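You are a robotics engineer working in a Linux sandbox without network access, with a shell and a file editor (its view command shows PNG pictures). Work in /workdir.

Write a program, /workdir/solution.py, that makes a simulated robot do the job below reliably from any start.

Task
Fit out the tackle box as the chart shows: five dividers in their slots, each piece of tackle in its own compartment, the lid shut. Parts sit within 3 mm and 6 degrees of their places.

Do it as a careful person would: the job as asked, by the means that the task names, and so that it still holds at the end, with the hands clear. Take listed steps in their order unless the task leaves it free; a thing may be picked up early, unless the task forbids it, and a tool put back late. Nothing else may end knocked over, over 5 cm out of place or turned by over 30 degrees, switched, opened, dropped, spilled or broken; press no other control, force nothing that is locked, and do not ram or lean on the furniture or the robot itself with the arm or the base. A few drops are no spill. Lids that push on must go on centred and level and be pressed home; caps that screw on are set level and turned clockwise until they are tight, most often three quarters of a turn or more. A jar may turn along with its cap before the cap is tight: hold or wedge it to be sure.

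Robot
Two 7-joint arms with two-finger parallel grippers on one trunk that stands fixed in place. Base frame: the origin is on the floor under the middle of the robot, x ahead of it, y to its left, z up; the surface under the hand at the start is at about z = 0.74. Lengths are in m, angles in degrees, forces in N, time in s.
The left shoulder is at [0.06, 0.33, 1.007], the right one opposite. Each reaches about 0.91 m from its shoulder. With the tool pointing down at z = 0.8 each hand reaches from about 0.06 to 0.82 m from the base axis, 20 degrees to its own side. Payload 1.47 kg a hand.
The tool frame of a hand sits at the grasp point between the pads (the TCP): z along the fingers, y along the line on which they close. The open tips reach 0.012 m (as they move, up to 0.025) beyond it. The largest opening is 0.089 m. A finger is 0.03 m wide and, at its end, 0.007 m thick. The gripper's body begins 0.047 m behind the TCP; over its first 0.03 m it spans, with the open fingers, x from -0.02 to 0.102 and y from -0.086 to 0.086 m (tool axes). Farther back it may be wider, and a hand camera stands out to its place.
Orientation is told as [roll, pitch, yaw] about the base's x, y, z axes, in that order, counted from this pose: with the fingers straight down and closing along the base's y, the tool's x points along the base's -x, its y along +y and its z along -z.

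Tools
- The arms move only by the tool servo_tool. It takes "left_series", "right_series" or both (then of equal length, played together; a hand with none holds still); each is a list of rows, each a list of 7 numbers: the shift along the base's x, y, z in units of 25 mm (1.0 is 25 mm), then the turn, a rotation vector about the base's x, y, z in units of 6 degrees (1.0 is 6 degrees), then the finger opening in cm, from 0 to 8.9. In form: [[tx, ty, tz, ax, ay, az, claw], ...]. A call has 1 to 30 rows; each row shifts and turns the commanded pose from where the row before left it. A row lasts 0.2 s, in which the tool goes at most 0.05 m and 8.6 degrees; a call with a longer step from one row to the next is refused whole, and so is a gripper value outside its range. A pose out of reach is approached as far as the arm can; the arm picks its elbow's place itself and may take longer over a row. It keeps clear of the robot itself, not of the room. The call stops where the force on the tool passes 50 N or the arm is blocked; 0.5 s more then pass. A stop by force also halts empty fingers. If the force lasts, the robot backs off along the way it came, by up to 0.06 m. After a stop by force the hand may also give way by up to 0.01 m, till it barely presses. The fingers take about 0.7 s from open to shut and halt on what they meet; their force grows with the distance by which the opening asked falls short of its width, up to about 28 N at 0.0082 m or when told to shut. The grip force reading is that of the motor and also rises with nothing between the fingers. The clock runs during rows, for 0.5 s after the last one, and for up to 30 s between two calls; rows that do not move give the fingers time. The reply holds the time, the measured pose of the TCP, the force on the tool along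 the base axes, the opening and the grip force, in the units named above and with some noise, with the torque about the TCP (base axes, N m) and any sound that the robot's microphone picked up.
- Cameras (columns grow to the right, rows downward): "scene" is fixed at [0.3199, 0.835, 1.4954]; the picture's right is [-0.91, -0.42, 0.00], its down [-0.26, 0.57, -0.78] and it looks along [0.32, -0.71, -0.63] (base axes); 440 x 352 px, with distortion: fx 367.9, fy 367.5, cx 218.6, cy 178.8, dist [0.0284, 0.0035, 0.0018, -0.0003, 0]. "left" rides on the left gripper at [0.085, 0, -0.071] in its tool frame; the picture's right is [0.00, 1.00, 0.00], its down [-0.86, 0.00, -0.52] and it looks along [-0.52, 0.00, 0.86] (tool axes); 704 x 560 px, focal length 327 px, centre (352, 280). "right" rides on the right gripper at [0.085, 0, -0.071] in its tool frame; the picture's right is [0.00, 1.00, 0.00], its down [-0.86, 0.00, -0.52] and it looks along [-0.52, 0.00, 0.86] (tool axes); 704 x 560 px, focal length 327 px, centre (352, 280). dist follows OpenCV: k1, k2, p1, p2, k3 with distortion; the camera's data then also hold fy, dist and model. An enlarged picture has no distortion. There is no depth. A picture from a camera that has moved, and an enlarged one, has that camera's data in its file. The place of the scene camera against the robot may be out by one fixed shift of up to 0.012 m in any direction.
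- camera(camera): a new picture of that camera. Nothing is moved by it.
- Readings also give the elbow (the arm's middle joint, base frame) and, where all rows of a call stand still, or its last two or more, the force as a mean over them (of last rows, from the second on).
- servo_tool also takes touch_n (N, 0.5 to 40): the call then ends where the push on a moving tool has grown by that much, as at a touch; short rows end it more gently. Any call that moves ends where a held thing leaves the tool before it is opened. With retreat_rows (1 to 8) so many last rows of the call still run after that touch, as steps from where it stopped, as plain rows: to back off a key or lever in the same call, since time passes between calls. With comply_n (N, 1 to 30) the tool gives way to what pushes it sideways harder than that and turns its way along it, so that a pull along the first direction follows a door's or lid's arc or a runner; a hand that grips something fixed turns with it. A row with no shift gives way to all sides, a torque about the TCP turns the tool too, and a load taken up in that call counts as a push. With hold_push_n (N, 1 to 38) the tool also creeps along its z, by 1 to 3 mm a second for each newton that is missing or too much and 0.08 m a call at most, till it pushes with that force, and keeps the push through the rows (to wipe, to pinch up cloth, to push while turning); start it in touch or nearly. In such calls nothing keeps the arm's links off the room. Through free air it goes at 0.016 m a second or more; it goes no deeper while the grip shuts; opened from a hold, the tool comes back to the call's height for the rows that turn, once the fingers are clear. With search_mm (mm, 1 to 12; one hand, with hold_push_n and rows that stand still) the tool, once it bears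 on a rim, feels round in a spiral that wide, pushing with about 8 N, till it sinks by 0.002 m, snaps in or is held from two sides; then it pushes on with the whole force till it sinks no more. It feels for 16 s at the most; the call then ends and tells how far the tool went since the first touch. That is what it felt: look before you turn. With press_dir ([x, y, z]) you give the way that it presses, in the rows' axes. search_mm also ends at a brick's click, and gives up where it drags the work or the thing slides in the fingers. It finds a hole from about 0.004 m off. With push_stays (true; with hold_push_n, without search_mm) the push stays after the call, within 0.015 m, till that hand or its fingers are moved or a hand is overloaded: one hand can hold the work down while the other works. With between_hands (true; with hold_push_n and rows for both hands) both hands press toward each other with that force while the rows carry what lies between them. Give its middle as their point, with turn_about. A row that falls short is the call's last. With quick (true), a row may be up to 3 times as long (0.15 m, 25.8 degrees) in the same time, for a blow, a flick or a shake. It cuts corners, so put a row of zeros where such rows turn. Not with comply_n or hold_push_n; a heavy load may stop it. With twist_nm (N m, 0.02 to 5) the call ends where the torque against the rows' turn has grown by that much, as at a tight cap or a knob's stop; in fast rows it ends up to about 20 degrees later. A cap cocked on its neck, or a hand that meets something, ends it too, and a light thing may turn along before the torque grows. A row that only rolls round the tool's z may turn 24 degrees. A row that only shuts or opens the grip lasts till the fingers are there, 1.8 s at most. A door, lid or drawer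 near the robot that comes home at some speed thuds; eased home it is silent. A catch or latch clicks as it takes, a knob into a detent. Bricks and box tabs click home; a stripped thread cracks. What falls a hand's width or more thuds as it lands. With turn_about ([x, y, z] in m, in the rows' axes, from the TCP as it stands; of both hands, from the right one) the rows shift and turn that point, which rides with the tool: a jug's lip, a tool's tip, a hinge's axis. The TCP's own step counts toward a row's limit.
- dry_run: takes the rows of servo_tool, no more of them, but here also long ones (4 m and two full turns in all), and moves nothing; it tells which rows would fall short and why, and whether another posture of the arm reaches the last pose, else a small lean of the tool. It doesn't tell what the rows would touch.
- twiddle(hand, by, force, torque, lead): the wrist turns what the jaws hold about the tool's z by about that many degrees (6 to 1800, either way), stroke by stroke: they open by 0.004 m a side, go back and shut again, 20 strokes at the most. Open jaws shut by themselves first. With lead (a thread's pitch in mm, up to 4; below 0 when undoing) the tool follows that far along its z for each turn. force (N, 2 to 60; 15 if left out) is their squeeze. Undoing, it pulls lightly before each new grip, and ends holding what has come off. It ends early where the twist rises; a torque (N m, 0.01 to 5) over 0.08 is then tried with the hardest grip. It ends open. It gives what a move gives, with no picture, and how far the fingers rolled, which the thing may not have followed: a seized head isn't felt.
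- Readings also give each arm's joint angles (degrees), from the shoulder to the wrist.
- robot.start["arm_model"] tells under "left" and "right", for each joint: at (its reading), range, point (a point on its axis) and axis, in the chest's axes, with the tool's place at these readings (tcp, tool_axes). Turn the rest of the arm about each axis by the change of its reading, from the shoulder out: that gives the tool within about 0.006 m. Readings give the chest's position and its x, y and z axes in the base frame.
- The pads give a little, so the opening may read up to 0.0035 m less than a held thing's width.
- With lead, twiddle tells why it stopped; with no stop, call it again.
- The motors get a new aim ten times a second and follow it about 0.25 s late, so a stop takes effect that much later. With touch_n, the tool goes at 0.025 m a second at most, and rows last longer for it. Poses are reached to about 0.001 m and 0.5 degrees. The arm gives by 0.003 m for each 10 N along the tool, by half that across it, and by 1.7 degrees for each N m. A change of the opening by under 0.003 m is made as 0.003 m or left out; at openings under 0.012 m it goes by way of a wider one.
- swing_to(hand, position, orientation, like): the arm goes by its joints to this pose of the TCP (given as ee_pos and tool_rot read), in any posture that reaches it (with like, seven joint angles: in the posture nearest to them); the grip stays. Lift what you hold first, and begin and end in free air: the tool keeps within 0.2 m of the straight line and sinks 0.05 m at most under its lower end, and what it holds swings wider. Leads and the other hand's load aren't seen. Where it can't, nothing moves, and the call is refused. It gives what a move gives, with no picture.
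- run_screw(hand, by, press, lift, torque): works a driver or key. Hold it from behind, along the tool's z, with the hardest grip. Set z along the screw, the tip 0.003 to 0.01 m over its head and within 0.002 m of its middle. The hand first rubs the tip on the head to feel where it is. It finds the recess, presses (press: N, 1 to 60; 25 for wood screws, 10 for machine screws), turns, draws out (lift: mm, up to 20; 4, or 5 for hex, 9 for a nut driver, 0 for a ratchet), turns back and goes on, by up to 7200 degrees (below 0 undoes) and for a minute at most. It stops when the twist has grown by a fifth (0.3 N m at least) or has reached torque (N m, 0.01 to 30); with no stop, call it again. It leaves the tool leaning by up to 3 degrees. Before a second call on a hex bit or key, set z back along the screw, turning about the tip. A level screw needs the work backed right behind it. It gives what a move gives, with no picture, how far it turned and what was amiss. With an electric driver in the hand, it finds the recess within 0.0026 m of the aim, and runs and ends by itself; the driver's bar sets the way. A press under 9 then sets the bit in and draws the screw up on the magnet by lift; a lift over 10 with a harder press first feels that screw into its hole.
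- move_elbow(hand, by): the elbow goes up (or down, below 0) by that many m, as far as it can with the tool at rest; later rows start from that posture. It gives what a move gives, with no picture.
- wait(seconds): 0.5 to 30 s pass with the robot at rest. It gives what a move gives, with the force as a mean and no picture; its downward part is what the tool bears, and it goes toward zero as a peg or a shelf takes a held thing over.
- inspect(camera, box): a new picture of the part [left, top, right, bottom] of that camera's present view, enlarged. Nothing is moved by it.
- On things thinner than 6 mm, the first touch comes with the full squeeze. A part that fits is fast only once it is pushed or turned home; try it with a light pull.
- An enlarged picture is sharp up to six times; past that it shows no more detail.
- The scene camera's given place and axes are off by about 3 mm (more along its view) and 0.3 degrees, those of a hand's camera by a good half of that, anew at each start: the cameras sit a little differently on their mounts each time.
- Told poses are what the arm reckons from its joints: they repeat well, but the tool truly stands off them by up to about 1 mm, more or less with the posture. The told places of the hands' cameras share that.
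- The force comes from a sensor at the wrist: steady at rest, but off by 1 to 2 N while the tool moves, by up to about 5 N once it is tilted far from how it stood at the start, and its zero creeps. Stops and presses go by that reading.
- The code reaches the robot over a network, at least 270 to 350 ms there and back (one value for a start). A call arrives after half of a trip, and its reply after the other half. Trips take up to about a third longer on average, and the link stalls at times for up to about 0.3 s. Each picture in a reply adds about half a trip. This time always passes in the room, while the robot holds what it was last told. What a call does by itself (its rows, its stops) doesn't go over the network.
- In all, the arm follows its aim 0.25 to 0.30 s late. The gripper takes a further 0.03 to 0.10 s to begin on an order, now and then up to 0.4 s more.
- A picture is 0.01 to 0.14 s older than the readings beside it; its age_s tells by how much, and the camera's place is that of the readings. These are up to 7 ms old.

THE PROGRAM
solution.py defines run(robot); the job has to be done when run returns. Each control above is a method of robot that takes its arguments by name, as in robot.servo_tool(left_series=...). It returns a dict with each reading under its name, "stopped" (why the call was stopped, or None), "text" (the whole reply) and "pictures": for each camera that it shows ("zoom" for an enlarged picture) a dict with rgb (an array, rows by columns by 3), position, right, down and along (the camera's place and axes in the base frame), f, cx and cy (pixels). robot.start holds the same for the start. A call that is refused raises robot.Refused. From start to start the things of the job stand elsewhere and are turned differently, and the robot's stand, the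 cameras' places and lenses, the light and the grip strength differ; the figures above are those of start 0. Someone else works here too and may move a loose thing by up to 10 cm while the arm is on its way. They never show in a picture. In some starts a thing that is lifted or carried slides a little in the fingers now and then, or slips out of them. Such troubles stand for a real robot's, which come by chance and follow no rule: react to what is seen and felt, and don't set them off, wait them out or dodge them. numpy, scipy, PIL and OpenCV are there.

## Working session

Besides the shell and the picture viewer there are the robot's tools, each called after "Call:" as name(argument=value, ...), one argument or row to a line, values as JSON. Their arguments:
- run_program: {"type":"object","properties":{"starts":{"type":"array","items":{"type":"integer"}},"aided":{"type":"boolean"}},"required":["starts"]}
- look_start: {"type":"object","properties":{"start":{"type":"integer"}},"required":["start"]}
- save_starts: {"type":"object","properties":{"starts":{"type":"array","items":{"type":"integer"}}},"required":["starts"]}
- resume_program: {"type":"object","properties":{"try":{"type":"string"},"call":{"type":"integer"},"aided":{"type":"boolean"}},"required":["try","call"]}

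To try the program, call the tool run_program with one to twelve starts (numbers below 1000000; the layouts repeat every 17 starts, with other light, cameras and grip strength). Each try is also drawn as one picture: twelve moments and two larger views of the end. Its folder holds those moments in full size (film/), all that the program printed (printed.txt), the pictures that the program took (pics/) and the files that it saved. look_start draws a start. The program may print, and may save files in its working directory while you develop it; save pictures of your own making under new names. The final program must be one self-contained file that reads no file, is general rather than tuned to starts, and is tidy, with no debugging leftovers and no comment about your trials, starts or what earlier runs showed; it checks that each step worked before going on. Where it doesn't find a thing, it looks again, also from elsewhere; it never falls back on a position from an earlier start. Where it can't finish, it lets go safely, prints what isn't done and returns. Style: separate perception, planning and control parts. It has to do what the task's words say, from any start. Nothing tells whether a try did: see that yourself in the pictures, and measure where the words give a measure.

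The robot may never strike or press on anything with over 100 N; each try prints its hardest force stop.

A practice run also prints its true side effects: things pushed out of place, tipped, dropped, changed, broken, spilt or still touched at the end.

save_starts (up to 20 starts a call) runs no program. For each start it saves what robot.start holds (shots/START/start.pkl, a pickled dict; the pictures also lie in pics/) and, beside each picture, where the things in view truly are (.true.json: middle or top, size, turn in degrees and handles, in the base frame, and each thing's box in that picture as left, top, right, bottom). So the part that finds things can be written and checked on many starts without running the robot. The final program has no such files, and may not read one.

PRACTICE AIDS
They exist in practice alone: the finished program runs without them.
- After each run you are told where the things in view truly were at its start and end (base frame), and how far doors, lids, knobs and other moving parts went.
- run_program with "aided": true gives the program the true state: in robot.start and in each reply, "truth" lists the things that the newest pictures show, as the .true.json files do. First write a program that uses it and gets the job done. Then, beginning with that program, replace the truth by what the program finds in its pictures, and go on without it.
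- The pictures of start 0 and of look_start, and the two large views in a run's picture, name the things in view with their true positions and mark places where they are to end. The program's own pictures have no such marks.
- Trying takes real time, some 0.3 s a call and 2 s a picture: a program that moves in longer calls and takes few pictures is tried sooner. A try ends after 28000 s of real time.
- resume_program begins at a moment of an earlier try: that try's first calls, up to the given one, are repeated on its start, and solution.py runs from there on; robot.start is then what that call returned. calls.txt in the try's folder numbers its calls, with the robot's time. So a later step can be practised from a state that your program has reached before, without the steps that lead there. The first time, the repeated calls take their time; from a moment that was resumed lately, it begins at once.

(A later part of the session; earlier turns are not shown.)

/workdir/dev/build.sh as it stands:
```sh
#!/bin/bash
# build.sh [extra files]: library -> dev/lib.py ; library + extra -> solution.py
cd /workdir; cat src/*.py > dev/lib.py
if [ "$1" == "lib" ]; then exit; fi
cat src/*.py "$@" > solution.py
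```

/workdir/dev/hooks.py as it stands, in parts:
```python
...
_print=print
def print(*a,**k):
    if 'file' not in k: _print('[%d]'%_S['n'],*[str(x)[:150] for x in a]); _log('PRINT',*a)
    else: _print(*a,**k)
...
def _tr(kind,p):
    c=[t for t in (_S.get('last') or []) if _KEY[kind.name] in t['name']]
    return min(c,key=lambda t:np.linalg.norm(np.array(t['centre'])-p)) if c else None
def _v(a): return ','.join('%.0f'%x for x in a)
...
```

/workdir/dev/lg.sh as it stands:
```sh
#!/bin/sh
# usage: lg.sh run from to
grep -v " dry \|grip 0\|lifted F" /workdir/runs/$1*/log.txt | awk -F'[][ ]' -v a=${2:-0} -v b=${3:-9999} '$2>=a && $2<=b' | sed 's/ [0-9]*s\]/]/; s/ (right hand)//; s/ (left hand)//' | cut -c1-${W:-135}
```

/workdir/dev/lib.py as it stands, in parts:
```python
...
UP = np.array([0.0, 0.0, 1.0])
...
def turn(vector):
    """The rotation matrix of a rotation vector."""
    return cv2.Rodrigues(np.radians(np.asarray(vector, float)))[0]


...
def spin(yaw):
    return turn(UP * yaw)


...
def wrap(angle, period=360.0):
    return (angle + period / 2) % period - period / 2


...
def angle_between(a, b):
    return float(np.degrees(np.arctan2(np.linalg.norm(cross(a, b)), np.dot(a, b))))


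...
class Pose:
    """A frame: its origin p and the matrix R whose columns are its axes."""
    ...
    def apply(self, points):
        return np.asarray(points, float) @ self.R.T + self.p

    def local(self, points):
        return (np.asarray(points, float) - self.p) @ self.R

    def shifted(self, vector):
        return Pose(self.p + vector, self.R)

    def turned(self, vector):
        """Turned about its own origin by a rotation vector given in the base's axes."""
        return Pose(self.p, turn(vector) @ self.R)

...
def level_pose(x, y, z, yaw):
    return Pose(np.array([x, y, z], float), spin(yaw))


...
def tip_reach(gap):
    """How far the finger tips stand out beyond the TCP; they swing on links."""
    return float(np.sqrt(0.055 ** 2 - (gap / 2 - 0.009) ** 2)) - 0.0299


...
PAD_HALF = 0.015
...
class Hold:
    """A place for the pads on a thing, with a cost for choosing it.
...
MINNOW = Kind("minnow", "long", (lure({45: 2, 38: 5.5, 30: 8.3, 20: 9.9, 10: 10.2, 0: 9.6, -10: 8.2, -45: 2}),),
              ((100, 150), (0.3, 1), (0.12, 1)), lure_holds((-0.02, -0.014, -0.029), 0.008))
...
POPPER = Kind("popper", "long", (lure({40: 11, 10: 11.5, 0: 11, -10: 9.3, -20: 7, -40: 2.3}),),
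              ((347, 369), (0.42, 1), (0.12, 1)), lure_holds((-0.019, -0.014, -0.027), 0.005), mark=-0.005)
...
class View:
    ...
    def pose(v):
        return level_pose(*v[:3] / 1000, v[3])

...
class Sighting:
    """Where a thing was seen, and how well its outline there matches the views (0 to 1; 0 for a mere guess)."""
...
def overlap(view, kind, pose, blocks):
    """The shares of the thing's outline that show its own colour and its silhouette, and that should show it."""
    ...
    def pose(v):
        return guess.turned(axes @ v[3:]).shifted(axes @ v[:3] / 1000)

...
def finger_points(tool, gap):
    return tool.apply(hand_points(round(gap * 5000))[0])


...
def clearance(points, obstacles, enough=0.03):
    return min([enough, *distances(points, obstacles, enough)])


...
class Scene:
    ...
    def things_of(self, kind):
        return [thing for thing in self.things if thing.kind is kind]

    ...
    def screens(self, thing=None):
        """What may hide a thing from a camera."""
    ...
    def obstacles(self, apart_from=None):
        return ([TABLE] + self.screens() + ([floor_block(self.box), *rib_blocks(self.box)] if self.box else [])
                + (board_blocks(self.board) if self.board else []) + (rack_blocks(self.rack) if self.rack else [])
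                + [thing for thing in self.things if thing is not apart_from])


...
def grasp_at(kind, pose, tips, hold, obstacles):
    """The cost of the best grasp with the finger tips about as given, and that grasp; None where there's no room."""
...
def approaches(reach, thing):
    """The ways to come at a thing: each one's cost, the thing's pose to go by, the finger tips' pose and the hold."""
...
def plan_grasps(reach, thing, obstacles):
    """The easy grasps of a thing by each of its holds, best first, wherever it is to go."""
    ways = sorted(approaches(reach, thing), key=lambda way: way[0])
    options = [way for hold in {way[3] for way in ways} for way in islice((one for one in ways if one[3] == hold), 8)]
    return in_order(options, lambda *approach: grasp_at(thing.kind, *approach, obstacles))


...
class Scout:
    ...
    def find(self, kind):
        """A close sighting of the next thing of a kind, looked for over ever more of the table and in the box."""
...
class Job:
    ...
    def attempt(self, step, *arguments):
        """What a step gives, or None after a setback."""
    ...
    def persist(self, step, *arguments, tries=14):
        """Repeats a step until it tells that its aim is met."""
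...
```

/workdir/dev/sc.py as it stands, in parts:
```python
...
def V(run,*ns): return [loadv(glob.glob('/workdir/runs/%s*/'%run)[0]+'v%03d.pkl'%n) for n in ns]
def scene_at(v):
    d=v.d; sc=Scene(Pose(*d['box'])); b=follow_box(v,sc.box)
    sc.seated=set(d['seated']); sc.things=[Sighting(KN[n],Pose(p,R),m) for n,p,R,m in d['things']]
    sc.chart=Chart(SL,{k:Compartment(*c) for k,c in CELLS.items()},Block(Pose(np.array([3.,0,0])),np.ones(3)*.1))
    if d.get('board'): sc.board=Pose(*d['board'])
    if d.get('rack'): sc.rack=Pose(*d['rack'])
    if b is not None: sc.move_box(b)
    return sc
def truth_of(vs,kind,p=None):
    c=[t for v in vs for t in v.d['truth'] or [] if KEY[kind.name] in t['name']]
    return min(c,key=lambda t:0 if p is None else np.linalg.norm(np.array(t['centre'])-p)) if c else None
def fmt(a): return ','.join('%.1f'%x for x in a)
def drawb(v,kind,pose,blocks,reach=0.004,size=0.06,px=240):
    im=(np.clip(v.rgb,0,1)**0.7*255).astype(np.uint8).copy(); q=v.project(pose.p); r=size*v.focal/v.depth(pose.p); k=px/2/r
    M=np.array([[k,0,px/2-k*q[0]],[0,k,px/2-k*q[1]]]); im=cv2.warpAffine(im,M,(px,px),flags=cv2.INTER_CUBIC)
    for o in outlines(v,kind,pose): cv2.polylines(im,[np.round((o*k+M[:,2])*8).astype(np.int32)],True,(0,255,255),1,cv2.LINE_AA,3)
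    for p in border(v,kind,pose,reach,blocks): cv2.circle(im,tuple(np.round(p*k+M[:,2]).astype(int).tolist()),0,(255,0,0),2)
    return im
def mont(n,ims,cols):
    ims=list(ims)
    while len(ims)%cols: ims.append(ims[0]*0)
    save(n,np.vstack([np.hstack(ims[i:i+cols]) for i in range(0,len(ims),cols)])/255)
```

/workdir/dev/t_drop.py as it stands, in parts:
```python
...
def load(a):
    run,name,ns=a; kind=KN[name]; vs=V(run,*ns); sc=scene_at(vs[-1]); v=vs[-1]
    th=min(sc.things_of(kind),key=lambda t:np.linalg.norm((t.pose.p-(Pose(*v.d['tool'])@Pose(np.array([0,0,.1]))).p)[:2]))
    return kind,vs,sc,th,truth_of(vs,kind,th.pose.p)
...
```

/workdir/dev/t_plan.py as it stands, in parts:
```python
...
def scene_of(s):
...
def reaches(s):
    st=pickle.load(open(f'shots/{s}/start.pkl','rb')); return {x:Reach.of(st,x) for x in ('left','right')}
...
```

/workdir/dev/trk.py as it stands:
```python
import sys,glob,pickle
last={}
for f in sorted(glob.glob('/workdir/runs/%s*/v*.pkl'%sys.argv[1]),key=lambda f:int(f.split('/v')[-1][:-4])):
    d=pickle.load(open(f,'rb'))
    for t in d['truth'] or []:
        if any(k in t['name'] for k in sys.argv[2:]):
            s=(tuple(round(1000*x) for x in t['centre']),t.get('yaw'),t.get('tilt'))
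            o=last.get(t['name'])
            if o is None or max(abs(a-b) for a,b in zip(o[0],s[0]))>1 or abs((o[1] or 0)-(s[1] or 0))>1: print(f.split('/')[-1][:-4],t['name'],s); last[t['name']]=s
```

```bash
cd /workdir && cat src/q_job.py dev/hooks.py dev/x35.py dev/sc.py
```

```text
# ======================================================================================================================
# The job
# ======================================================================================================================

FACE_ON, ASLANT = (90, 75, 60), (60, 72, 50, 85)


class Job:
    """The steps of the task in their order, each tried again after a setback."""

    def __init__(self, robot):
        self.rig = Rig(robot)
        self.scene = Scene()
        self.mover = Mover(self.rig, self.scene)
        self.scout = Scout(self.mover)
        self.handler = Handler(self.scout)
        self.tried = Counter()

    def attempt(self, step, *arguments):
        """What a step gives, or None after a setback."""
        try:
            return step(*arguments)
        except (Setback, ValueError, cv2.error) as setback:
            print(f"Setback: {setback}.")
            self.tried["search"] += isinstance(setback, Lost)
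            return None

    def persist(self, step, *arguments, tries=14):
        """Repeats a step until it tells that its aim is met."""
        self.handler.failed.clear()
        self.tried.clear()
        for _ in range(tries):
            if self.attempt(step, *arguments):
                return True
            self.free_hands()
            if self.tried["search"]:
                break
        return False

    def free_hands(self):
        """Sets down whatever the hands still hold, and notes where a lost thing should be looked for."""
        for hand in self.rig.hands:
            if hand.load is not None and hand.holds(hand.load.width):
                rests = table_rests(self.scene, hand.load.kind, hand.pose @ hand.load.pose)
                self.attempt(self.handler.put_on_table, hand, rests)
            if hand.load is not None and hand.holds(hand.load.width):
                self.attempt(self.handler.put_down_here, hand)
            if hand.load is not None:
                self.scene.things.append(Sighting(hand.load.kind, (hand.pose @ hand.load.pose).at_height(BOARD_Z)))
                hand.load = None

    def get_ready(self):
        self.scout.balance_colours()
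        self.scout.find_box()
        self.scout.calibrate(self.rig.left)
        self.scout.read_chart()
        self.scout.survey(self.rig.left, [DIVIDER])
        self.scout.calibrate(self.rig.right)
        self.scout.survey(self.rig.right, TACKLE)
        return True

    def place(self, thing, rests_in):
        """Brings a thing to one of its rests in the box and gives the hand that did it; None if there's no way."""
        bearings = FACE_ON if thing.kind is DIVIDER else ASLANT
        self.handler.draw_box_near()
        plan = self.handler.choose(thing, rests_in(self.scene.box), bearings)
        if plan is None:
            return None
        hand, grasp, release = plan
        self.handler.pick(hand, thing, grasp)
        self.tried["entry"] += 1
        self.handler.bring_to_box(hand, release, bearings)
        self.handler.put_in_box(hand, rests_in, release)
        return hand

    def set_out(self, thing):
        """Moves a thing to where it lies better for the hands; tells whether there was a way."""
        plans = (self.handler.choose(thing, table_rests(self.scene, thing.kind, thing.pose, thing, righting))
                 for righting in (True, False))
        plan = next(filter(None, plans), None)
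        if plan is None:
            return False
        hand, grasp, release = plan
        self.tried["set out"] += 1
        self.handler.pick(hand, thing, grasp)
        self.handler.put_on_table(hand, [release.rest])
        return True

    def draw_free(self, thing):
        """Draws a thing that can't be gripped where it lies a little way into the open."""
        for hand in self.scout.hands_for(thing.pose.p):
            if self.handler.drag(hand, thing, list(open_places(hand.reach, thing, self.scene))):
                return
        self.handler.failed.clear()
        thing.views = ()
        raise Setback(f"no way to take the {thing.kind.name} was found")

    def tidy(self, thing, cell):
        """Improves how a thing lies in its compartment; tells whether anything was done."""
        kind, box = thing.kind, self.scene.box
        self.tried["tidying"] += 1
        if self.tried["tidying"] > 2 or kind is SINKER:
            return False
        if not faces_right(thing, box, cell) and self.place(thing, lambda now: compartment_rests(now, cell, kind)):
            return True
        neat = neat_pose(thing, box, cell)
        shift, angle = neat.apart(thing.pose)
        return (shift > 0.005 or angle > 6) and any(self.handler.drag(hand, thing, [(0.0, neat)])
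                                                    for hand in self.scout.hands_for(neat.p))

    def fit_divider(self, slot):
        """Takes a divider one step toward a slot; tells whether one sits there."""
        scene = self.scene
        if self.tried.pop("entry", 0):
            self.scout.check_slot(slot)
        if slot in scene.seated:
            return True
        thing = self.scout.find(DIVIDER)
        if scene.is_over_box(thing.pose.p):
            self.scout.check_slot(slot, thing.views)
            if slot in scene.seated:
                return True
        hand = self.place(thing, lambda box: slot_rests(box, *slot))
        if hand:
            hand.grip(WIDE_OPEN)
            self.scout.check_slot(slot, self.scout.watch(hand, divider_seat(scene.box, *slot).p, 3.0))
            del self.tried["entry"]
        elif not self.set_out(thing):
            self.draw_free(thing)
        return slot in scene.seated

    def pack(self, kind, if_easy):
        """Takes a piece of tackle one step toward its compartment; if_easy leaves it where that needs a detour."""
        scene, cell = self.scene, self.scene.chart.compartments[kind]
        thing = self.scout.find(kind)
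        if scene.is_packed(kind):
            return not self.tidy(thing, cell)
        if self.place(thing, lambda box: compartment_rests(box, cell, kind)):
            return False
        if if_easy and not scene.is_over_box(thing.pose.p):
            return True
        if not (self.tried["set out"] < 4 and self.set_out(thing)
                or self.place(thing, lambda box: compartment_rests(box, cell, kind, rough=True))):
            self.draw_free(thing)
        return False

    def review(self):
        self.scout.review_box()
        return True

    def shut(self):
        self.scout.look_at_lid()
        if self.scene.lid > 2:
            self.handler.draw_box_near()
            self.handler.shut_lid()
            self.scout.look_at_lid()
        return self.scene.lid <= 2

    def do(self):
        scene = self.scene
        if not self.persist(self.get_ready, tries=3):
            return
        for _ in range(2):
            for slot in sorted(scene.chart.slots, key=lambda slot: -slot[1]):
                self.persist(self.fit_divider, slot)
            for if_easy, kind in product((True, False), TACKLE):
                if not scene.is_packed(kind):
                    self.persist(self.pack, kind, if_easy)
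            self.persist(self.review, tries=2)
            if not self.missing():
                self.persist(self.shut, tries=5)
                return

    def missing(self):
        """What isn't in its place in the box."""
        scene = self.scene
        if scene.chart is None:
            return ["the dividers", "the tackle"]
        return ([f"the divider in lane {lane + 1}, slot {slot}" for lane, slot in scene.chart.slots
                 if (lane, slot) not in scene.seated]
                + [f"the {kind.name}" for kind in TACKLE if not scene.is_packed(kind)])

    def finish(self):
        self.free_hands()
        for hand in self.rig.hands:
            self.attempt(self.mover.park, hand)
        undone = self.missing() + (["the lid"] if self.scene.lid > 2 else [])
        print(f"Not done: {'; '.join(undone)}." if undone else "The tackle box is fitted out and shut.")


def run(robot):
    job = Job(robot)
    try:
        job.do()
    finally:
        job.finish()

# ---- dev hooks
import pickle as _pk, time as _tm, traceback as _tb
_S=dict(n=0,truth={},job=None,t0=_tm.time(),div=[],log=open('log.txt','w'),stops=0)
_KEY={'minnow':'minnow','pencil':'pencil','crank':'crank','popper':'popper','sinker':'sinker','bead tub':'tub','float':'float','leader spool':'spool','divider':'yellow divider'}
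def _log(*a):
    print('[%d %.0fs]'%(_S['n'],_S['job'].rig.readings['t'] if _S['job'] else 0),*a,file=_S['log'],flush=True)
_print=print
def print(*a,**k):
    if 'file' not in k: _print('[%d]'%_S['n'],*[str(x)[:150] for x in a]); _log('PRINT',*a)
    else: _print(*a,**k)
_call=Rig.call
def _c(self,control,**a):
    _S['n']+=1
    if _S['n']==_S.get('limit',1150): raise KeyboardInterrupt
    r=_call(self,control,**a)
    if r.get('truth') and control in('camera','inspect'):
        _S['last']=r['truth']
    extra=[l[:160] for l in r['text'].split('\n') if control=='servo_tool' and not l.startswith(('left_','right_','chest','t:')) and 'joints allow' not in l and l.strip()]
    if extra: _log('  reply',str(extra)[:130])
    if control=='dry_run' and 'fall short' in r['text']: _log('  dry',r['text'][:200].replace('\n',' '))
    if control=='swing_to': _log('unwound',a['hand'],_v(r[a['hand']+'_joint angles']))
    return r
Rig.call=_c
_look=Hand.look
def _l(self,at=None,zoom=1.0):
    v=_look(self,at,zoom); sc=_S['job'].scene; v.n=_S['n']; v.truth=_S.get('last')
    if _S.get('keep',True):
        _pk.dump(dict(pic=dict(rgb=(v.rgb*self.white*255).round().astype(np.uint8),position=v.camera.p,right=v.camera.R[:,0],down=v.camera.R[:,1],along=v.camera.R[:,2],f=v.focal,cx=v.centre[0]+.5,cy=v.centre[1]+.5),white=self.white,hands=[(b.pose.p,b.pose.R,b.half) for b in v.hands],truth=v.truth,box=sc.box and (sc.box.p,sc.box.R),side=self.side,seated=set(sc.seated),things=[(t.kind.name,t.pose.p,t.pose.R,t.match) for t in sc.things],tool=(self.pose.p,self.pose.R),load=self.load and (self.load.kind.name,self.load.pose.p,self.load.pose.R,self.load.width),board=sc.board and (sc.board.p,sc.board.R),rack=sc.rack and (sc.rack.p,sc.rack.R)),open('v%03d.pkl'%v.n,'wb'))
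    return v
Hand.look=_l
def _tr(kind,p):
    c=[t for t in (_S.get('last') or []) if _KEY[kind.name] in t['name']]
    return min(c,key=lambda t:np.linalg.norm(np.array(t['centre'])-p)) if c else None
def _v(a): return ','.join('%.0f'%x for x in a)
def _err(kind,pose):
    t=_tr(kind,pose.p); tilt=angle_between(pose.R[:,2],UP)
    if not t: return 'at %s y%.0f t%.0f'%(_v(pose.p*1000),pose.yaw,tilt)
    return 'err %s yaw %.0f tilt %.0f/%s'%(_v((pose.p-t['centre'])*1000),wrap(pose.yaw-t['yaw']-(90 if kind is DIVIDER else 180),180 if kind is DIVIDER else 360) if kind.form!='round' else 0,tilt,t['tilt'])
def _wrap(cls,name,after=None,before=None):
    f=getattr(cls,name); static=isinstance(cls.__dict__[name],staticmethod)
    def g(*a,**k):
        if before: before(*a,**k)
        t=_tm.time(); r=f(*a,**k); _S['dt']=_tm.time()-t
        if after: after(r,*a,**k)
        return r
    setattr(cls,name,staticmethod(g) if static else g)
def _t(p): return '%s y%.0f l%.0f'%(_v(p.p*1000),lean_and_yaw(p.R)[1],angle_between(p.R[:,2],-UP))
def _inbox(s,t):
    if t.kind is DIVIDER or not s.scene.is_over_box(t.pose.p): return ''
    c=s.scene.chart.compartments[t.kind]; return 'OFF %s y%.0f'%(_v((s.scene.box.local(t.pose.p)-c.middle)[:2]*1000),wrap(t.pose.yaw-s.scene.box.yaw-90))
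_wrap(Scout,'inspect',lambda r,s,t:_log('inspect',r,t.kind.name,'m%.2f'%t.match,_err(t.kind,t.pose),_inbox(s,t),[v.n for v in t.views]))
_wrap(Scout,'confirm',lambda r,s,h,t:_log('confirm',r,'m%.2f %s'%(t.match,_err(t.kind,t.pose))))
_wrap(Scout,'in_hand',lambda r,s,h:_log('in_hand',r,_err(h.load.kind,h.pose@h.load.pose),'moved %.1fmm %.1fdeg'%(1000*_S['held'].apart(h.load.pose)[0],_S['held'].apart(h.load.pose)[1]),'gap',h.gap),lambda s,h:_S.update(held=h.load.pose))
_wrap(Scout,'survey',lambda r,s,h,k,w=False:_log('survey',h.side,w,' '.join('%s %.2f'%(t.kind.name[:3],t.match) for t in s.scene.things if t.kind in k),'board',s.scene.board and _v(s.scene.board.p*1000),'rack',s.scene.rack and _v(s.scene.rack.p*1000)))
_wrap(Scout,'calibrate',lambda r,s,h:_log('cal',h.side,h.mount_error.p.round(4),turn_vector(h.mount_error.R).round(2),s.scene.box.p.round(4),round(s.scene.box.yaw,1)))
_wrap(Scout,'read_chart',lambda r,s:_log('chart',s.scene.chart.slots,[(c.lane,c.left,c.head) for c in s.scene.chart.compartments.values()]))
_wrap(Scout,'check_slot',lambda r,s,sl,v=None:_log('slot',sl,sl in s.scene.seated,_err(DIVIDER,divider_seat(s.scene.box,*sl))))
_wrap(Handler,'choose',lambda r,s,t,re,b=():_log('choose',t.kind.name,'%.0fs'%_S['dt'],r and '%s %s open %.0f/%.1f -> %s drop %.0f shift %.0f'%(r[0].side,_t(r[1].tool),1000*r[1].opening,1000*r[1].load.width,_t(r[2].tool),1000*r[2].drop,1000*np.linalg.norm(r[2].shift))))
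_wrap(Handler,'pick',lambda r,s,h,t,g:_log('picked gap',h.gap))
_wrap(Handler,'drag',lambda r,s,h,t,g:(print if r else _log)('drag',t.kind.name,r,len(g),_t(h.pose),'%.0fs'%_S['dt']))
_wrap(Handler,'put_on_table',lambda r,s,h,t:print('set down',s.scene.things[-1].kind.name,_v(s.scene.things[-1].pose.p*1000)))
_wrap(Handler,'let_go',None,lambda s,h,o,d:_log('let go',_t(h.pose),'drop %.0f'%(1000*d),'F',h.reading('ft_force')))
_gr=Hand.grip
def _g(self,gap):
    g=self.gap; _gr(self,gap)
    if _S.get('letting'): _log('   grip',g,'ask %.4f'%gap,'->',self.gap)
Hand.grip=_g
_wrap(Handler,'let_go',lambda r,s,h,o,d:(_S.update(letting=0),_log('   lifted F',h.reading('ft_force'))),lambda *a:_S.update(letting=1))
_wrap(Scout,'look_at_lid',lambda r,s:_log('lid',s.scene.lid,[t.get('now') for t in _S.get('last') or [] if 'lid' in t['name']]))
_mb=Scene.move_box
def _m(self,box):
    if self.box is not None and self.box.apart(box)[0]>0.006: print('box moved',_v((box.p-self.box.p)*1000))
    _mb(self,box)
Scene.move_box=_m
_att=Job.attempt
def _a(self,step,*a):
    def g(*a):
        try: return step(*a)
        except (ValueError,cv2.error): _print(_tb.format_exc()[-700:]); raise
    return _att(self,g,*a)
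Job.attempt=_a
def _verdict(job):
    T={}
    for cam in ('scene','left','right'):
        for t in job.rig.call('camera',camera=cam).get('truth') or []: T[t['name'],str(t['centre'])]=t
    T=list(T.values()); b=[t for t in T if t['name']=='tackle box']
    if not b: return
    box=level_pose(*b[0]['centre'][:2],RIM_Z,b[0]['yaw']+90); out=[]
    for k,c in job.scene.chart.compartments.items():
        for t in T:
            if _KEY[k.name] in t['name']:
                d=(box.local(t['centre'])-c.middle)*1000; out.append('%s %.0f,%.0f,%.0f%s t%d'%(k.name[:3],d[0],d[1],d[2]+33-1000*k.half[2],' y%d'%wrap(t['yaw']+180-box.yaw-90) if k.form=='long' else '',t['tilt']))
    _print('END',' | '.join(out),'lid',[t['now'] for t in T if 'lid' in t['name']])
def _main(job): job.do()
def run(robot):
    job=_S['job']=Job(robot)
    try:
        _main(job)
    except (Exception,KeyboardInterrupt): _print(_tb.format_exc()[-900:])
    finally:
        if job.scene.chart: _verdict(job)
        job.finish()
        _print('calls',_S['n'],'t',job.rig.readings['t'],'real %.0f'%(_tm.time()-_S['t0']))
def _main(job):
    job.persist(job.get_ready,tries=2)
    job.persist(job.pack,POPPER,False,tries=6)
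import sys; sys.path.insert(0,'/workdir/dev')
from t_div import *
from t_plan import CELLS,SL
KN={k.name:k for k in (*TACKLE,DIVIDER)}
KEY={'minnow':'minnow','pencil':'pencil','crank':'crank','popper':'popper','sinker':'sinker','bead tub':'tub','float':'float','leader spool':'spool','divider':'yellow divider'}
def V(run,*ns): return [loadv(glob.glob('/workdir/runs/%s*/'%run)[0]+'v%03d.pkl'%n) for n in ns]
def scene_at(v):
    d=v.d; sc=Scene(Pose(*d['box'])); b=follow_box(v,sc.box)
    sc.seated=set(d['seated']); sc.things=[Sighting(KN[n],Pose(p,R),m) for n,p,R,m in d['things']]
    sc.chart=Chart(SL,{k:Compartment(*c) for k,c in CELLS.items()},Block(Pose(np.array([3.,0,0])),np.ones(3)*.1))
    if d.get('board'): sc.board=Pose(*d['board'])
    if d.get('rack'): sc.rack=Pose(*d['rack'])
    if b is not None: sc.move_box(b)
    return sc
def truth_of(vs,kind,p=None):
    c=[t for v in vs for t in v.d['truth'] or [] if KEY[kind.name] in t['name']]
    return min(c,key=lambda t:0 if p is None else np.linalg.norm(np.array(t['centre'])-p)) if c else None
def fmt(a): return ','.join('%.1f'%x for x in a)
def drawb(v,kind,pose,blocks,reach=0.004,size=0.06,px=240):
    im=(np.clip(v.rgb,0,1)**0.7*255).astype(np.uint8).copy(); q=v.project(pose.p); r=size*v.focal/v.depth(pose.p); k=px/2/r
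    M=np.array([[k,0,px/2-k*q[0]],[0,k,px/2-k*q[1]]]); im=cv2.warpAffine(im,M,(px,px),flags=cv2.INTER_CUBIC)
    for o in outlines(v,kind,pose): cv2.polylines(im,[np.round((o*k+M[:,2])*8).astype(np.int32)],True,(0,255,255),1,cv2.LINE_AA,3)
    for p in border(v,kind,pose,reach,blocks): cv2.circle(im,tuple(np.round(p*k+M[:,2]).astype(int).tolist()),0,(255,0,0),2)
    return im
def mont(n,ims,cols):
    ims=list(ims)
    while len(ims)%cols: ims.append(ims[0]*0)
    save(n,np.vstack([np.hstack(ims[i:i+cols]) for i in range(0,len(ims),cols)])/255)
```

```bash
cd /workdir && ls runs | tail -12; W=170 dev/lg.sh 034_start28 1 70; python3 dev/trk.py 034_start28 popper | head -20; cat shots/11/pics/*scene*.true.json | python3 -c "
import json,sys
d=json.load(sys.stdin)
d=d if isinstance(d,list) else d.get('things',d)
for t in d: print(t['name'],t.get('centre'),t.get('size'),t.get('yaw'),t.get('tilt'))"
```

```text
032_start20
032_start25
032_start26
032_start34
033_start27
033_start28
033_start29
033_start31
033_start32
033_start33
034_start11
034_start28
[12] cal left [ 0.0011 -0.0002  0.0028] [-0.06 -0.22  0.02] [ 0.6359 -0.0021  0.776 ] -3.1
[14] chart [(0, 1), (0, 4), (1, 2), (1, 5), (2, 3)] [(2, 0, 1), (2, 3, 1), (1, 0, 1), (1, 2, 1), (1, 5, 1), (0, 0, 1), (0, 1, 1), (0, 4, 1)]
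[24] survey left False div 0.80 div 0.85 div 0.85 div 0.84 div 0.81 board None rack 602,254,746
[31] cal right [-0.0001  0.0003 -0.0028] [-0.15  0.06  0.01] [ 0.6372 -0.0027  0.776 ] -2.9
[41] survey right False min 0.90 pen 0.91 cra 0.92 pop 0.90 sin 0.79 bea 0.89 flo 0.85 lea 0.87 board 633,-286,746 rack 602,254,746
[48] inspect True popper m0.90 err -1,-1,0 yaw 0 tilt 0/0  [44, 48]
[48] choose popper 0s None
[48] choose popper 0s None
[48] choose popper 0s None
[48] choose popper 0s None
[56]   reply ["stopped in row 8: the force on the tool changed by as much as was asked; the commanded pose now lies on the row's l
[58] PRINT drag popper True 3 807,-285,826 y84 l15 8s
[64] inspect True popper m0.56 err -1,-0,-3 yaw 0 tilt 0/90  [61, 64]
[66] unwound right -21,-30,-2,139,-1,70,-163
[70] choose popper 7s right 772,-342,767 y-95 l0 open 28/10.4 -> 634,-63,771 y-93 l0 drop 0 shift 0
v006 red popper lure ((763, -297, 748), -96.0, 0)
v061 red popper lure ((776, -300, 751), -95.0, 90)
v133 red popper lure ((582, -19, 811), -89.0, 97)
v135 red popper lure ((633, -19, 802), -90.0, 97)
v143 red popper lure ((634, -20, 755), -88.0, 90)
tackle box [0.638, -0.003, 0.758] [0.232, 0.165, 0.036] -93.0 0
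yellow divider [0.605, 0.333, 0.767] [0.003, 0.05, 0.031] -91.0 0
yellow divider [0.604, 0.293, 0.767] [0.003, 0.05, 0.031] -91.0 0
yellow divider [0.604, 0.253, 0.767] [0.003, 0.05, 0.031] -91.0 0
yellow divider [0.603, 0.213, 0.767] [0.003, 0.05, 0.031] -91.0 0
yellow divider [0.602, 0.173, 0.767] [0.003, 0.05, 0.031] -91.0 0
green minnow lure [0.463, -0.209, 0.748] [0.09, 0.021, 0.016] 131.0 0
pink pencil lure [0.614, -0.234, 0.76] [0.092, 0.021, 0.016] -96.0 0
orange crank lure [0.591, -0.351, 0.76] [0.054, 0.025, 0.016] -96.0 0
red popper lure [0.763, -0.297, 0.748] [0.08, 0.023, 0.016] -96.0 0
bell sinker [0.644, -0.358, 0.763] [0.023, 0.023, 0.023] -96.0 0
purple bead tub [0.448, -0.291, 0.751] [0.026, 0.026, 0.022] -151.0 0
white float [0.486, -0.133, 0.748] [0.1, 0.017, 0.018] 177.0 19
blue leader spool [0.736, -0.415, 0.758] [0.042, 0.042, 0.016] 115.0 31
tackle board [0.633, -0.286, 0.75] [0.23, 0.22, 0.019] -96.0 0
tackle box lid [0.772, -0.009, 0.847] None None None
```

```bash
cd /workdir && W=170 dev/lg.sh 033_start28 1 400 | grep -n -i -A3 -B1 'popper' | head -60; python3 dev/trk.py 033_start28 popper | head -20; ls runs | grep -E 'start(11|15|28|32)$'
```

```text
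v006 red popper lure ((763, -297, 748), -96.0, 0)
v676 red popper lure ((761, -298, 748), -94.0, 0)
v709 red popper lure ((785, -299, 748), -94.0, 0)
v724 red popper lure ((577, -21, 808), -92.0, 7)
v726 red popper lure ((628, -22, 799), -92.0, 7)
v734 red popper lure ((630, -22, 752), -90.0, 0)
025_start15
033_start28
033_start32
034_start11
034_start28
```

```bash
cd /workdir && dev/build.sh lib && cat dev/t_plan.py | head -30; cat dev/t_div.py | head -30; cat dev/t_drop.py; ls runs/034_start28 | head -50 | tr '\n' ' '; W=170 dev/lg.sh 033_start32 1 1200 | grep -i -A3 'popper' | head -30
```

```text
import sys,time; sys.path.insert(0,'dev')
from t_fit import *
from truth import truth
CELLS={MINNOW:(2,0,3),PENCIL:(2,3,6),CRANK:(1,0,2),POPPER:(1,2,5),SINKER:(1,5,6),TUB:(0,0,1),FLOAT:(0,1,4),SPOOL:(0,4,6)}
SL=[(0,1),(0,4),(1,2),(1,5),(2,3)]
def scene_of(s):
    T=truth(s); g=lambda n:[t for t in T if n in t['name']]
    b=[t for t in T if t['name']=='tackle box'][0]; sc=Scene(level_pose(*b['centre'][:2],RIM_Z,b['yaw']+90))
    for t in g('tackle board'): sc.board=level_pose(*t['centre'][:2],.746,t['yaw']+90)
    for t in g('divider board'): sc.rack=level_pose(*t['centre'][:2],.746,t['yaw']+90)
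    for n,k in K.items():
        for t in g(n)[:1]:
            p=level_pose(*t['centre'],t['yaw']+180)
            if k.form=='round': p=p@Pose(R=turn([t['tilt'],0,0]))
            if k is FLOAT: p=p@Pose(R=turn([0,7,0]))
            sc.things.append(Sighting(k,p,1))
    if sc.rack: sc.things+=[Sighting(DIVIDER,p,1) for p in rack_places(sc.rack)]
    sc.chart=Chart(SL,{k:Compartment(*c) for k,c in CELLS.items()},Block(Pose(np.array([3.,0,0])),np.ones(3)*.1))
    ax=[np.arange(l,h,PLAN_CELL) for l,h in WORK_AREA.T]; pl=np.ones((len(ax[0]),len(ax[1]))); pl[ax[0]<sc.box.p[0]-.19]=0
    sc.bare={'x':ndimage.distance_transform_edt(np.pad(pl,1))[1:-1,1:-1]*PLAN_CELL}
    return sc
def d(c,g,r):
    l=lambda t:'%d/%d'%(lean_and_yaw(t.R)[1],angle_between(t.R[:,2],-UP))
    return 'c%.0f %s>%s w%.0f d%.0f s%.0f'%(c,l(g.tool),l(r.tool),1000*g.load.width,1000*r.drop,1000*np.linalg.norm(r.shift))
def reaches(s):
    st=pickle.load(open(f'shots/{s}/start.pkl','rb')); return {x:Reach.of(st,x) for x in ('left','right')}
if __name__=='__main__':
  for s in map(int,sys.argv[1:]):
    R=reaches(s); sc=scene_of(s); out=[]; t0=time.time()
    for th,sl in zip(sc.things_of(DIVIDER),SL):
import sys; sys.path.insert(0,'dev')
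from t_fit import *
def crop(v,p,size=0.05,px=250,im=None):
    im=(np.clip(v.rgb,0,1)*255).astype(np.uint8).copy() if im is None else im; q=v.project(p); r=size*v.focal/v.depth(p); k=px/2/r
    return cv2.warpAffine(im,np.array([[k,0,px/2-k*q[0]],[0,k,px/2-k*q[1]]]),(px,px),flags=cv2.INTER_LINEAR)
if __name__=='__main__':
  A=[];B=[];C=[]
  for n,p in ((48,(.5,.23,.767)),(66,(.508,.269,.767)),(135,(.468,-.029,.76)),(136,(.468,-.029,.76)),(62,(.524,-.061,.76))):
    v=loadv('runs/008_start2/v%03d.pkl'%n); p=np.array(p)
    A.append(crop(v,p)); m=v.colour(*DIVIDER.colour)
    B.append(crop(v,p,im=np.dstack([m*255]*3).astype(np.uint8)))
    C.append(crop(v,p,im=(np.dstack([v.sat,np.clip((v.hue-15)/60,0,1),v.sat*0])*255).astype(np.uint8)))
  save('dev/a.png',np.vstack([np.hstack(A),np.hstack(B),np.hstack(C)])/255)
import os; os.environ['OMP_NUM_THREADS']='1'; os.environ['OPENBLAS_NUM_THREADS']='1'
from sc import *
import re, multiprocessing as mp
cv2.setNumThreads(1)
class FS(Scout):
    def __init__(s,sc): s.scene=sc
def cases(runs,names):
    for run in runs:
        seen=[]
        for l in open(glob.glob('/workdir/runs/%s*/log.txt'%run)[0]):
            m=re.search(r'inspect True (.*?) m\d.*\[([\d, ]+)\]',l)
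            if m and m[1] in names:
                ns=eval('[%s]'%m[2]); v=V(run,ns[-1])[0]; sc=scene_at(v); c=sc.things_of(KN[m[1]])
                if not c or not v.d['truth']: continue
                th=min(c,key=lambda t:np.linalg.norm((t.pose.p-(Pose(*v.d['tool'])@Pose(np.array([0,0,.1]))).p)[:2])); t=truth_of([v],KN[m[1]],th.pose.p)
                if t and sum(np.linalg.norm(np.array(t['centre'])-x)<.003 for x in seen)<2:
                    seen.append(np.array(t['centre'])); yield run,m[1],ns
def load(a):
    run,name,ns=a; kind=KN[name]; vs=V(run,*ns); sc=scene_at(vs[-1]); v=vs[-1]
    th=min(sc.things_of(kind),key=lambda t:np.linalg.norm((t.pose.p-(Pose(*v.d['tool'])@Pose(np.array([0,0,.1]))).p)[:2]))
    return kind,vs,sc,th,truth_of(vs,kind,th.pose.p)
def one(a):
    kind,vs,sc,th,t=load(a); t0=time.time()
    s=sight_again(vs,th,sc.screens(th))
    if s is None: return '%s %s %s NONE'%a
    s=FS(sc).come_to_rest(vs,s,sc.screens(th)); z=s.pose.apply(kind.points)[:,2]
    d=(s.pose.p-t['centre'])*1000; dz=(np.array([z.min(),z.max()])-t['foot_top_z'])*1000
    y=0 if kind.form=='round' else wrap(s.pose.yaw-t['yaw']-(90 if kind is DIVIDER else 180),180 if kind is DIVIDER else 360)
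    if kind is DIVIDER and t['tilt']>30: y=0
    bad=np.abs(d).max()>3.5 or np.abs(dz).max()>3.5 or abs(y)>6
    return '%s%s %s %s m%.2f d %s z %s yaw %.0f tilt %.0f/%s at %s ft %s %.1fs'%('BAD ' if bad else '',*a,s.match,','.join('%.0f'%x for x in d),','.join('%.0f'%x for x in dz),y,angle_between(s.pose.R[:,2],UP),t['tilt'],t['centre'],t['foot_top_z'],time.time()-t0)
if __name__=='__main__':
    jobs=list(cases(sys.argv[2:],sys.argv[1].split(',')))
    with mp.Pool(2) as p:
        for r in p.map(one,jobs): print(r.replace('_start','_'))
calls.txt film film.png log.txt pics printed.txt solution.py v006.pkl v008.pkl v010.pkl v012.pkl v014.pkl v016.pkl v018.pkl v020.pkl v022.pkl v024.pkl v027.pkl v029.pkl v031.pkl v033.pkl v035.pkl v037.pkl v039.pkl v041.pkl v044.pkl v048.pkl v053.pkl v061.pkl v064.pkl v072.pkl v075.pkl v078.pkl v081.pkl v084.pkl v087.pkl v090.pkl v092.pkl v094.pkl v096.pkl v098.pkl v101.pkl v105.pkl v111.pkl v114.pkl v117.pkl v120.pkl v123.pkl v126.pkl v133.pkl [672] inspect True popper m0.93 err 0,1,0 yaw 0 tilt 0/0  [668, 672]
[672] choose popper 0s None
[678] inspect True sinker m0.87 err 0,1,1 yaw 0 tilt 0/0  [675, 678]
[682] choose sinker 3s right 633,-404,783 y-165 l0 open 40/22.3 -> 598,-128,784 y70 l0 drop 10 shift 0
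[684] confirm True m0.88 err 0,1,1 yaw 0 tilt 0/0
--
[772] choose popper 0s None
[772] choose popper 1s None
[772] choose popper 1s None
[772] choose popper 0s None
[778]   reply ["stopped in row 8: the force on the tool changed by as much as was asked; the commanded pose now lies on the row's l
[780] PRINT drag popper True 3 773,-379,833 y-85 l0 5s
[786] inspect True popper m0.92 err -0,-1,0 yaw 0 tilt 0/0  [783, 786]
[787] choose popper 0s right 769,-331,767 y95 l0 open 32/14.3 -> 613,-89,771 y-110 l0 drop 0 shift 0
[789] confirm True m0.93 err -0,-0,0 yaw 1 tilt 0/0
[794] picked gap 0.0137
[794] PRINT DROP popper at 586,-52,961
[795]   reply ['heard: thud']
[796] PRINT Setback: the popper slipped out.
[805] inspect True popper m0.42 err -17,-26,-26 yaw -78 tilt 19/90 OFF 3,-74 y-11 [802, 805]
[805] choose popper 2s None
[805] choose popper 2s None
[805] choose popper 2s None
[805] choose popper 2s None
[808] PRINT Setback: the popper has moved.
[817] inspect True popper m0.64 err -10,19,-19 yaw 156 tilt 10/90 OFF -6,-30 y-137 [814, 817]
[817] choose popper 2s None
[817] choose popper 2s None
[817] choose popper 2s None
[817] choose popper 2s None
```

```bash
cd /workdir && cat > dev/t_roll.py <<'E'
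import os; os.environ['OMP_NUM_THREADS']='1'
from sc import *
ims=[]
for run,ns in (('034_start28',(44,48,61,64,72,75,78,81,143)),('034_start11',(61,64)),('033_start32',(802,805,814,817))):
    for n in ns:
        try: v=V(run,n)[0]
        except Exception as e: print(run,n,'none'); continue
        t=truth_of([v],POPPER)
        if not t: continue
        sc=scene_at(v); base=level_pose(*t['centre'],t['yaw']+180); pose=base@Pose(R=turn([t['tilt'],0,0]))
        print(run,n,t['centre'],t['tilt'],t['foot_top_z'],overlap(v,POPPER,pose,sc.screens()).round(2),overlap(v,POPPER,base,sc.screens()).round(2))
        ims.append(drawb(v,POPPER,pose,sc.screens(),0.004,0.055,240))
mont('dev/a.png',ims,5)
E
python3 dev/t_roll.py
```

```text
034_start28 44 [0.763, -0.297, 0.748] 0 [0.74, 0.756] [0.46 0.99 1.08] [0.46 0.99 1.08]
034_start28 48 [0.763, -0.297, 0.748] 0 [0.74, 0.756] [0.5  1.   1.07] [0.5  1.   1.07]
034_start28 61 [0.776, -0.3, 0.751] 90 [0.738, 0.764] [0.13 1.   1.26] [0.17 0.95 1.05]
034_start28 64 [0.776, -0.3, 0.751] 90 [0.738, 0.764] [0.23 0.94 1.2 ] [0.19 0.91 1.03]
034_start28 72 [0.776, -0.3, 0.751] 90 [0.738, 0.764] [0.1  0.99 1.17] [0.1  0.99 1.01]
034_start28 75 [0.776, -0.3, 0.751] 90 [0.738, 0.764] [0.13 1.   1.16] [0.13 1.   1.02]
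034_start28 78 [0.776, -0.3, 0.751] 90 [0.738, 0.764] [0.16 1.   1.24] [0.17 1.   1.03]
034_start28 81 [0.776, -0.3, 0.751] 90 [0.738, 0.764] [0.38 0.87 0.97] [0.37 0.87 0.96]
034_start28 143 [0.634, -0.02, 0.755] 90 [0.742, 0.768] [0.   0.26 0.3 ] [0.   0.25 0.32]
034_start11 61 none
034_start11 64 none
033_start32 802 [0.619, -0.102, 0.784] 90 [0.744, 0.824] [0.12 0.64 1.33] [0.1  0.61 1.22]
033_start32 805 [0.619, -0.102, 0.784] 90 [0.744, 0.824] [0.08 0.77 1.16] [0.09 0.77 1.15]
033_start32 814 [0.619, -0.102, 0.784] 90 [0.744, 0.824] [0.27 0.82 1.27] [0.24 0.81 1.1 ]
033_start32 817 [0.619, -0.102, 0.784] 90 [0.744, 0.824] [0.1  0.62 1.32] [0.09 0.6  1.24]
```

View /workdir/dev/a.png

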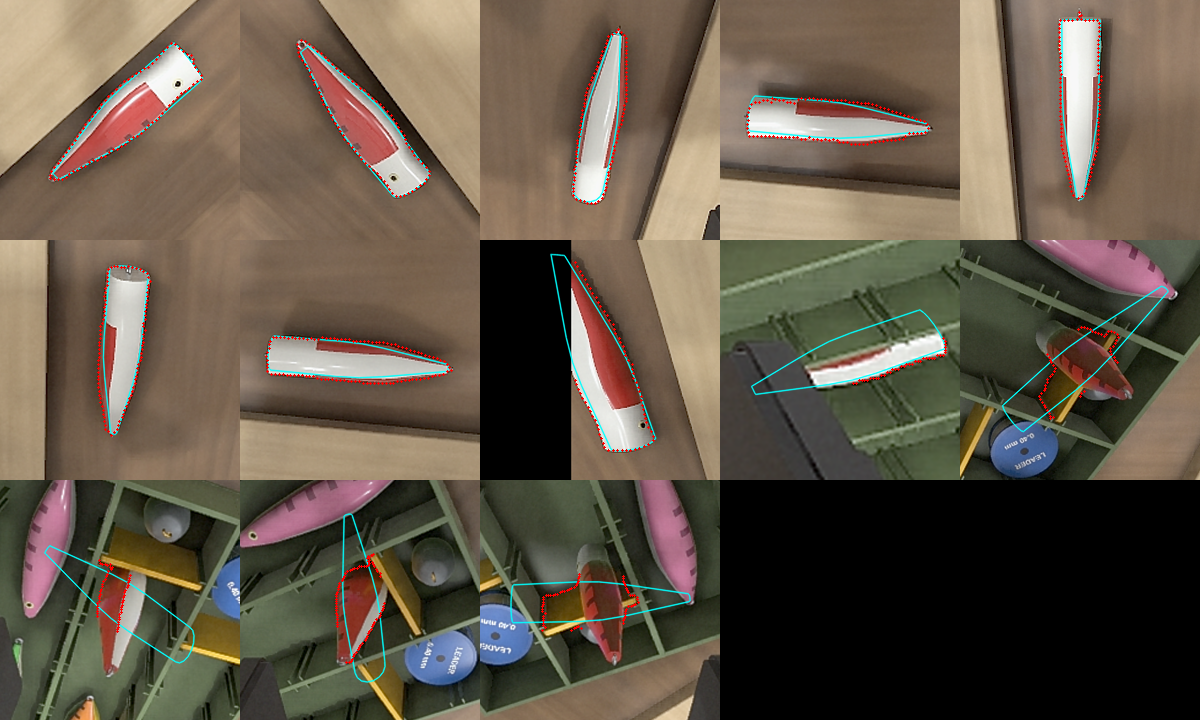

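```bash
cd /workdir && cat > dev/t_sh.py <<'E'
import os; os.environ['OMP_NUM_THREADS']='1'
from sc import *
import lib, t_plan
for s in (11,15):
    sc=t_plan.scene_of(s); R=t_plan.reaches(s); th=sc.things_of(POPPER)[0]
    print(s, fmt(sc.board.local(th.pose.p)*1000), wrap(th.pose.yaw-sc.board.yaw))
    for bite in (0.006,0.0045,0.003,0.002,0.0015):
      for place in (-0.014,-0.019,-0.023,-0.027,-0.03):
        k=replace(POPPER,holds=(Hold(bite,place,-1,0),)); t=Sighting(k,th.pose,1)
        obs=sc.obstacles(th)
        g=next(plan_grasps(R['right'],t,obs),None)
        if g: print('  bite',bite,'place',place,'cost %.0f'%g[0],'w %.1f open %.1f'%(g[1].load.width*1000,g[1].opening*1000),'lean %.0f'%angle_between(g[1].tool.R[:,2],-UP), 'line z %.2f'%g[1].tool.R[2,1])
E
python3 dev/t_sh.py
```

```text
11 130.4,2.6,2.0 90.0
15 131.0,-31.0,2.0 -85.00000000000001
```

```bash
cd /workdir && cat > dev/t_sh.py <<'E'
import os; os.environ['OMP_NUM_THREADS']='1'
from sc import *
import lib, t_plan
for s in (11,15):
    sc=t_plan.scene_of(s); R=t_plan.reaches(s); th=sc.things_of(POPPER)[0]
    print(s, fmt(sc.board.local(th.pose.p)*1000), wrap(th.pose.yaw-sc.board.yaw),th.pose.p)
    for bite in (0.006,0.003,0.0015):
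      for place in (-0.019,-0.027):
        k=replace(POPPER,holds=(Hold(bite,place,-1,0),)); t=Sighting(k,th.pose,1)
        obs=sc.obstacles(th)
        ways=sorted(approaches(R['right'],t),key=lambda w:w[0])
        for c,pose,tips,hold in ways[:3]:
            skin=tips.local(pose.apply(k.skin)); b=skin[(np.abs(skin[:,0])<=PAD_HALF)&(skin[:,2]<=0),1]; w=np.ptp(b)
            tool=tips.shifted(tips.R@[0,0,-tip_reach(w)])
            print('  ',bite,place,'c %.0f'%c,'w %.1f'%(w*1000),'lean %.0f'%angle_between(tips.R[:,2],-UP),[round(1000*clearance(finger_points(tool,w+1.15*p),obs),1) for p in (0,0.0045,0.007)], grasp_at(k,pose,tips,hold,obs) is not None)
E
python3 dev/t_sh.py
```

```text
11 130.4,2.6,2.0 90.0 [ 0.763 -0.297  0.748]
   0.006 -0.019 c 1 w 14.2 lean 10 [-0.7, -3.3, -4.6] False
   0.006 -0.019 c 1 w 14.2 lean 10 [-0.7, -3.3, -4.6] False
   0.006 -0.019 c 2 w 14.3 lean 8 [-2.2, -3.0, -4.5] False
   0.006 -0.027 c 1 w 10.3 lean 10 [-0.1, -1.3, -2.8] False
   0.006 -0.027 c 1 w 10.3 lean 10 [-0.1, -1.3, -2.8] False
   0.006 -0.027 c 1 w 10.4 lean 0 [1.5, -1.1, -2.5] False
   0.003 -0.019 c 1 w 14.2 lean 10 [-0.9, -3.1, -4.5] False
   0.003 -0.019 c 1 w 14.2 lean 10 [-0.9, -3.1, -4.5] False
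   0.003 -0.019 c 2 w 14.3 lean 8 [-0.4, -3.0, -4.4] False
   0.003 -0.027 c 1 w 10.3 lean 10 [0.7, -1.1, -2.6] False
   0.003 -0.027 c 1 w 10.3 lean 10 [0.7, -1.1, -2.6] False
   0.003 -0.027 c 2 w 10.4 lean 0 [1.5, -1.1, -1.1] False
   0.0015 -0.019 c 1 w 14.2 lean 10 [-0.8, -3.4, -3.9] False
   0.0015 -0.019 c 1 w 14.2 lean 10 [-0.8, -3.4, -3.9] False
   0.0015 -0.019 c 2 w 14.3 lean 8 [-0.4, -2.9, -2.9] False
   0.0015 -0.027 c 1 w 10.3 lean 10 [1.0, -1.4, -2.9] False
   0.0015 -0.027 c 1 w 10.3 lean 10 [1.0, -1.4, -2.9] False
   0.0015 -0.027 c 2 w 10.4 lean 0 [1.6, 0.4, 0.4] False
15 131.0,-31.0,2.0 -85.00000000000001 [ 0.746 -0.366  0.748]
   0.006 -0.019 c 0 w 14.3 lean 0 [-3.5, -4.0, -4.0] False
   0.006 -0.019 c 0 w 14.3 lean 0 [-3.5, -4.0, -4.0] False
   0.006 -0.019 c 0 w 14.3 lean 8 [-2.2, -3.2, -3.9] False
   0.006 -0.027 c 0 w 10.4 lean 0 [-2.3, -4.1, -4.1] False
   0.006 -0.027 c 0 w 10.4 lean 0 [-2.3, -4.1, -4.1] False
   0.006 -0.027 c 0 w 10.4 lean 8 [-1.6, -3.3, -3.4] False
   0.003 -0.019 c 0 w 14.3 lean 0 [-1.0, -2.4, -3.9] False
   0.003 -0.019 c 0 w 14.3 lean 0 [-1.0, -2.4, -3.9] False
   0.003 -0.019 c 0 w 14.3 lean 8 [-0.2, -2.2, -3.2] False
   0.003 -0.027 c 0 w 10.4 lean 0 [-1.0, -1.2, -2.6] False
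   0.003 -0.027 c 0 w 10.4 lean 0 [-1.0, -1.2, -2.6] False
   0.003 -0.027 c 0 w 10.4 lean 8 [-0.2, -1.2, -2.3] False
   0.0015 -0.019 c 0 w 14.3 lean 0 [0.2, -2.4, -3.9] False
   0.0015 -0.019 c 0 w 14.3 lean 0 [0.2, -2.4, -3.9] False
   0.0015 -0.019 c 0 w 14.3 lean 8 [0.2, -1.7, -2.6] False
   0.0015 -0.027 c 0 w 10.4 lean 0 [0.5, -1.2, -2.6] False
   0.0015 -0.027 c 0 w 10.4 lean 0 [0.5, -1.2, -2.6] False
   0.0015 -0.027 c 0 w 10.4 lean 8 [1.3, -0.8, -1.8] False
```

```bash
cd /workdir && cat > dev/x36.py <<'E'
def _main(job):
    job.persist(job.get_ready,tries=2)
    sc=job.scene
    for kind,moves in ((POPPER,((20,0.045,0),(160,0.045,0),(0,0.0,25),(30,0.03,0),(150,0.03,0),(135,0.025,0),(0,0.0,-25))),(MINNOW,((20,0.04,0),(0,0.0,25),(210,0.03,0)))):
      for ang,length,tw in moves:
        th=job.scout.find(kind); t0=_tr(kind,th.pose.p); pose=th.pose
        out=np.sign((spin(pose.yaw+90)[:,0])@(pose.p-sc.board.p))
        goal=pose.shifted(length*spin(pose.yaw+out*ang)[:,0]).turned(UP*tw*-out)
        job.handler.failed.clear()
        ok=job.attempt(job.handler.drag,job.rig.right,th,[(0.0,goal)])
        th.views=()
        th=job.scout.find(kind); t1=_tr(kind,th.pose.p)
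        d=pose.R.T@(np.array(t1['centre'])-t0['centre'])*1000
        _print(kind.name,ang,length,tw,ok,'want',_v(pose.local(goal.p)*1000),'got',_v(d),'turn',wrap(t1['yaw']-t0['yaw']),'want',tw*-out,'tilt',t1['tilt'])
def _verdict(job): pass
E
dev/build.sh dev/hooks.py dev/x36.py
```

```text
(no output)
```

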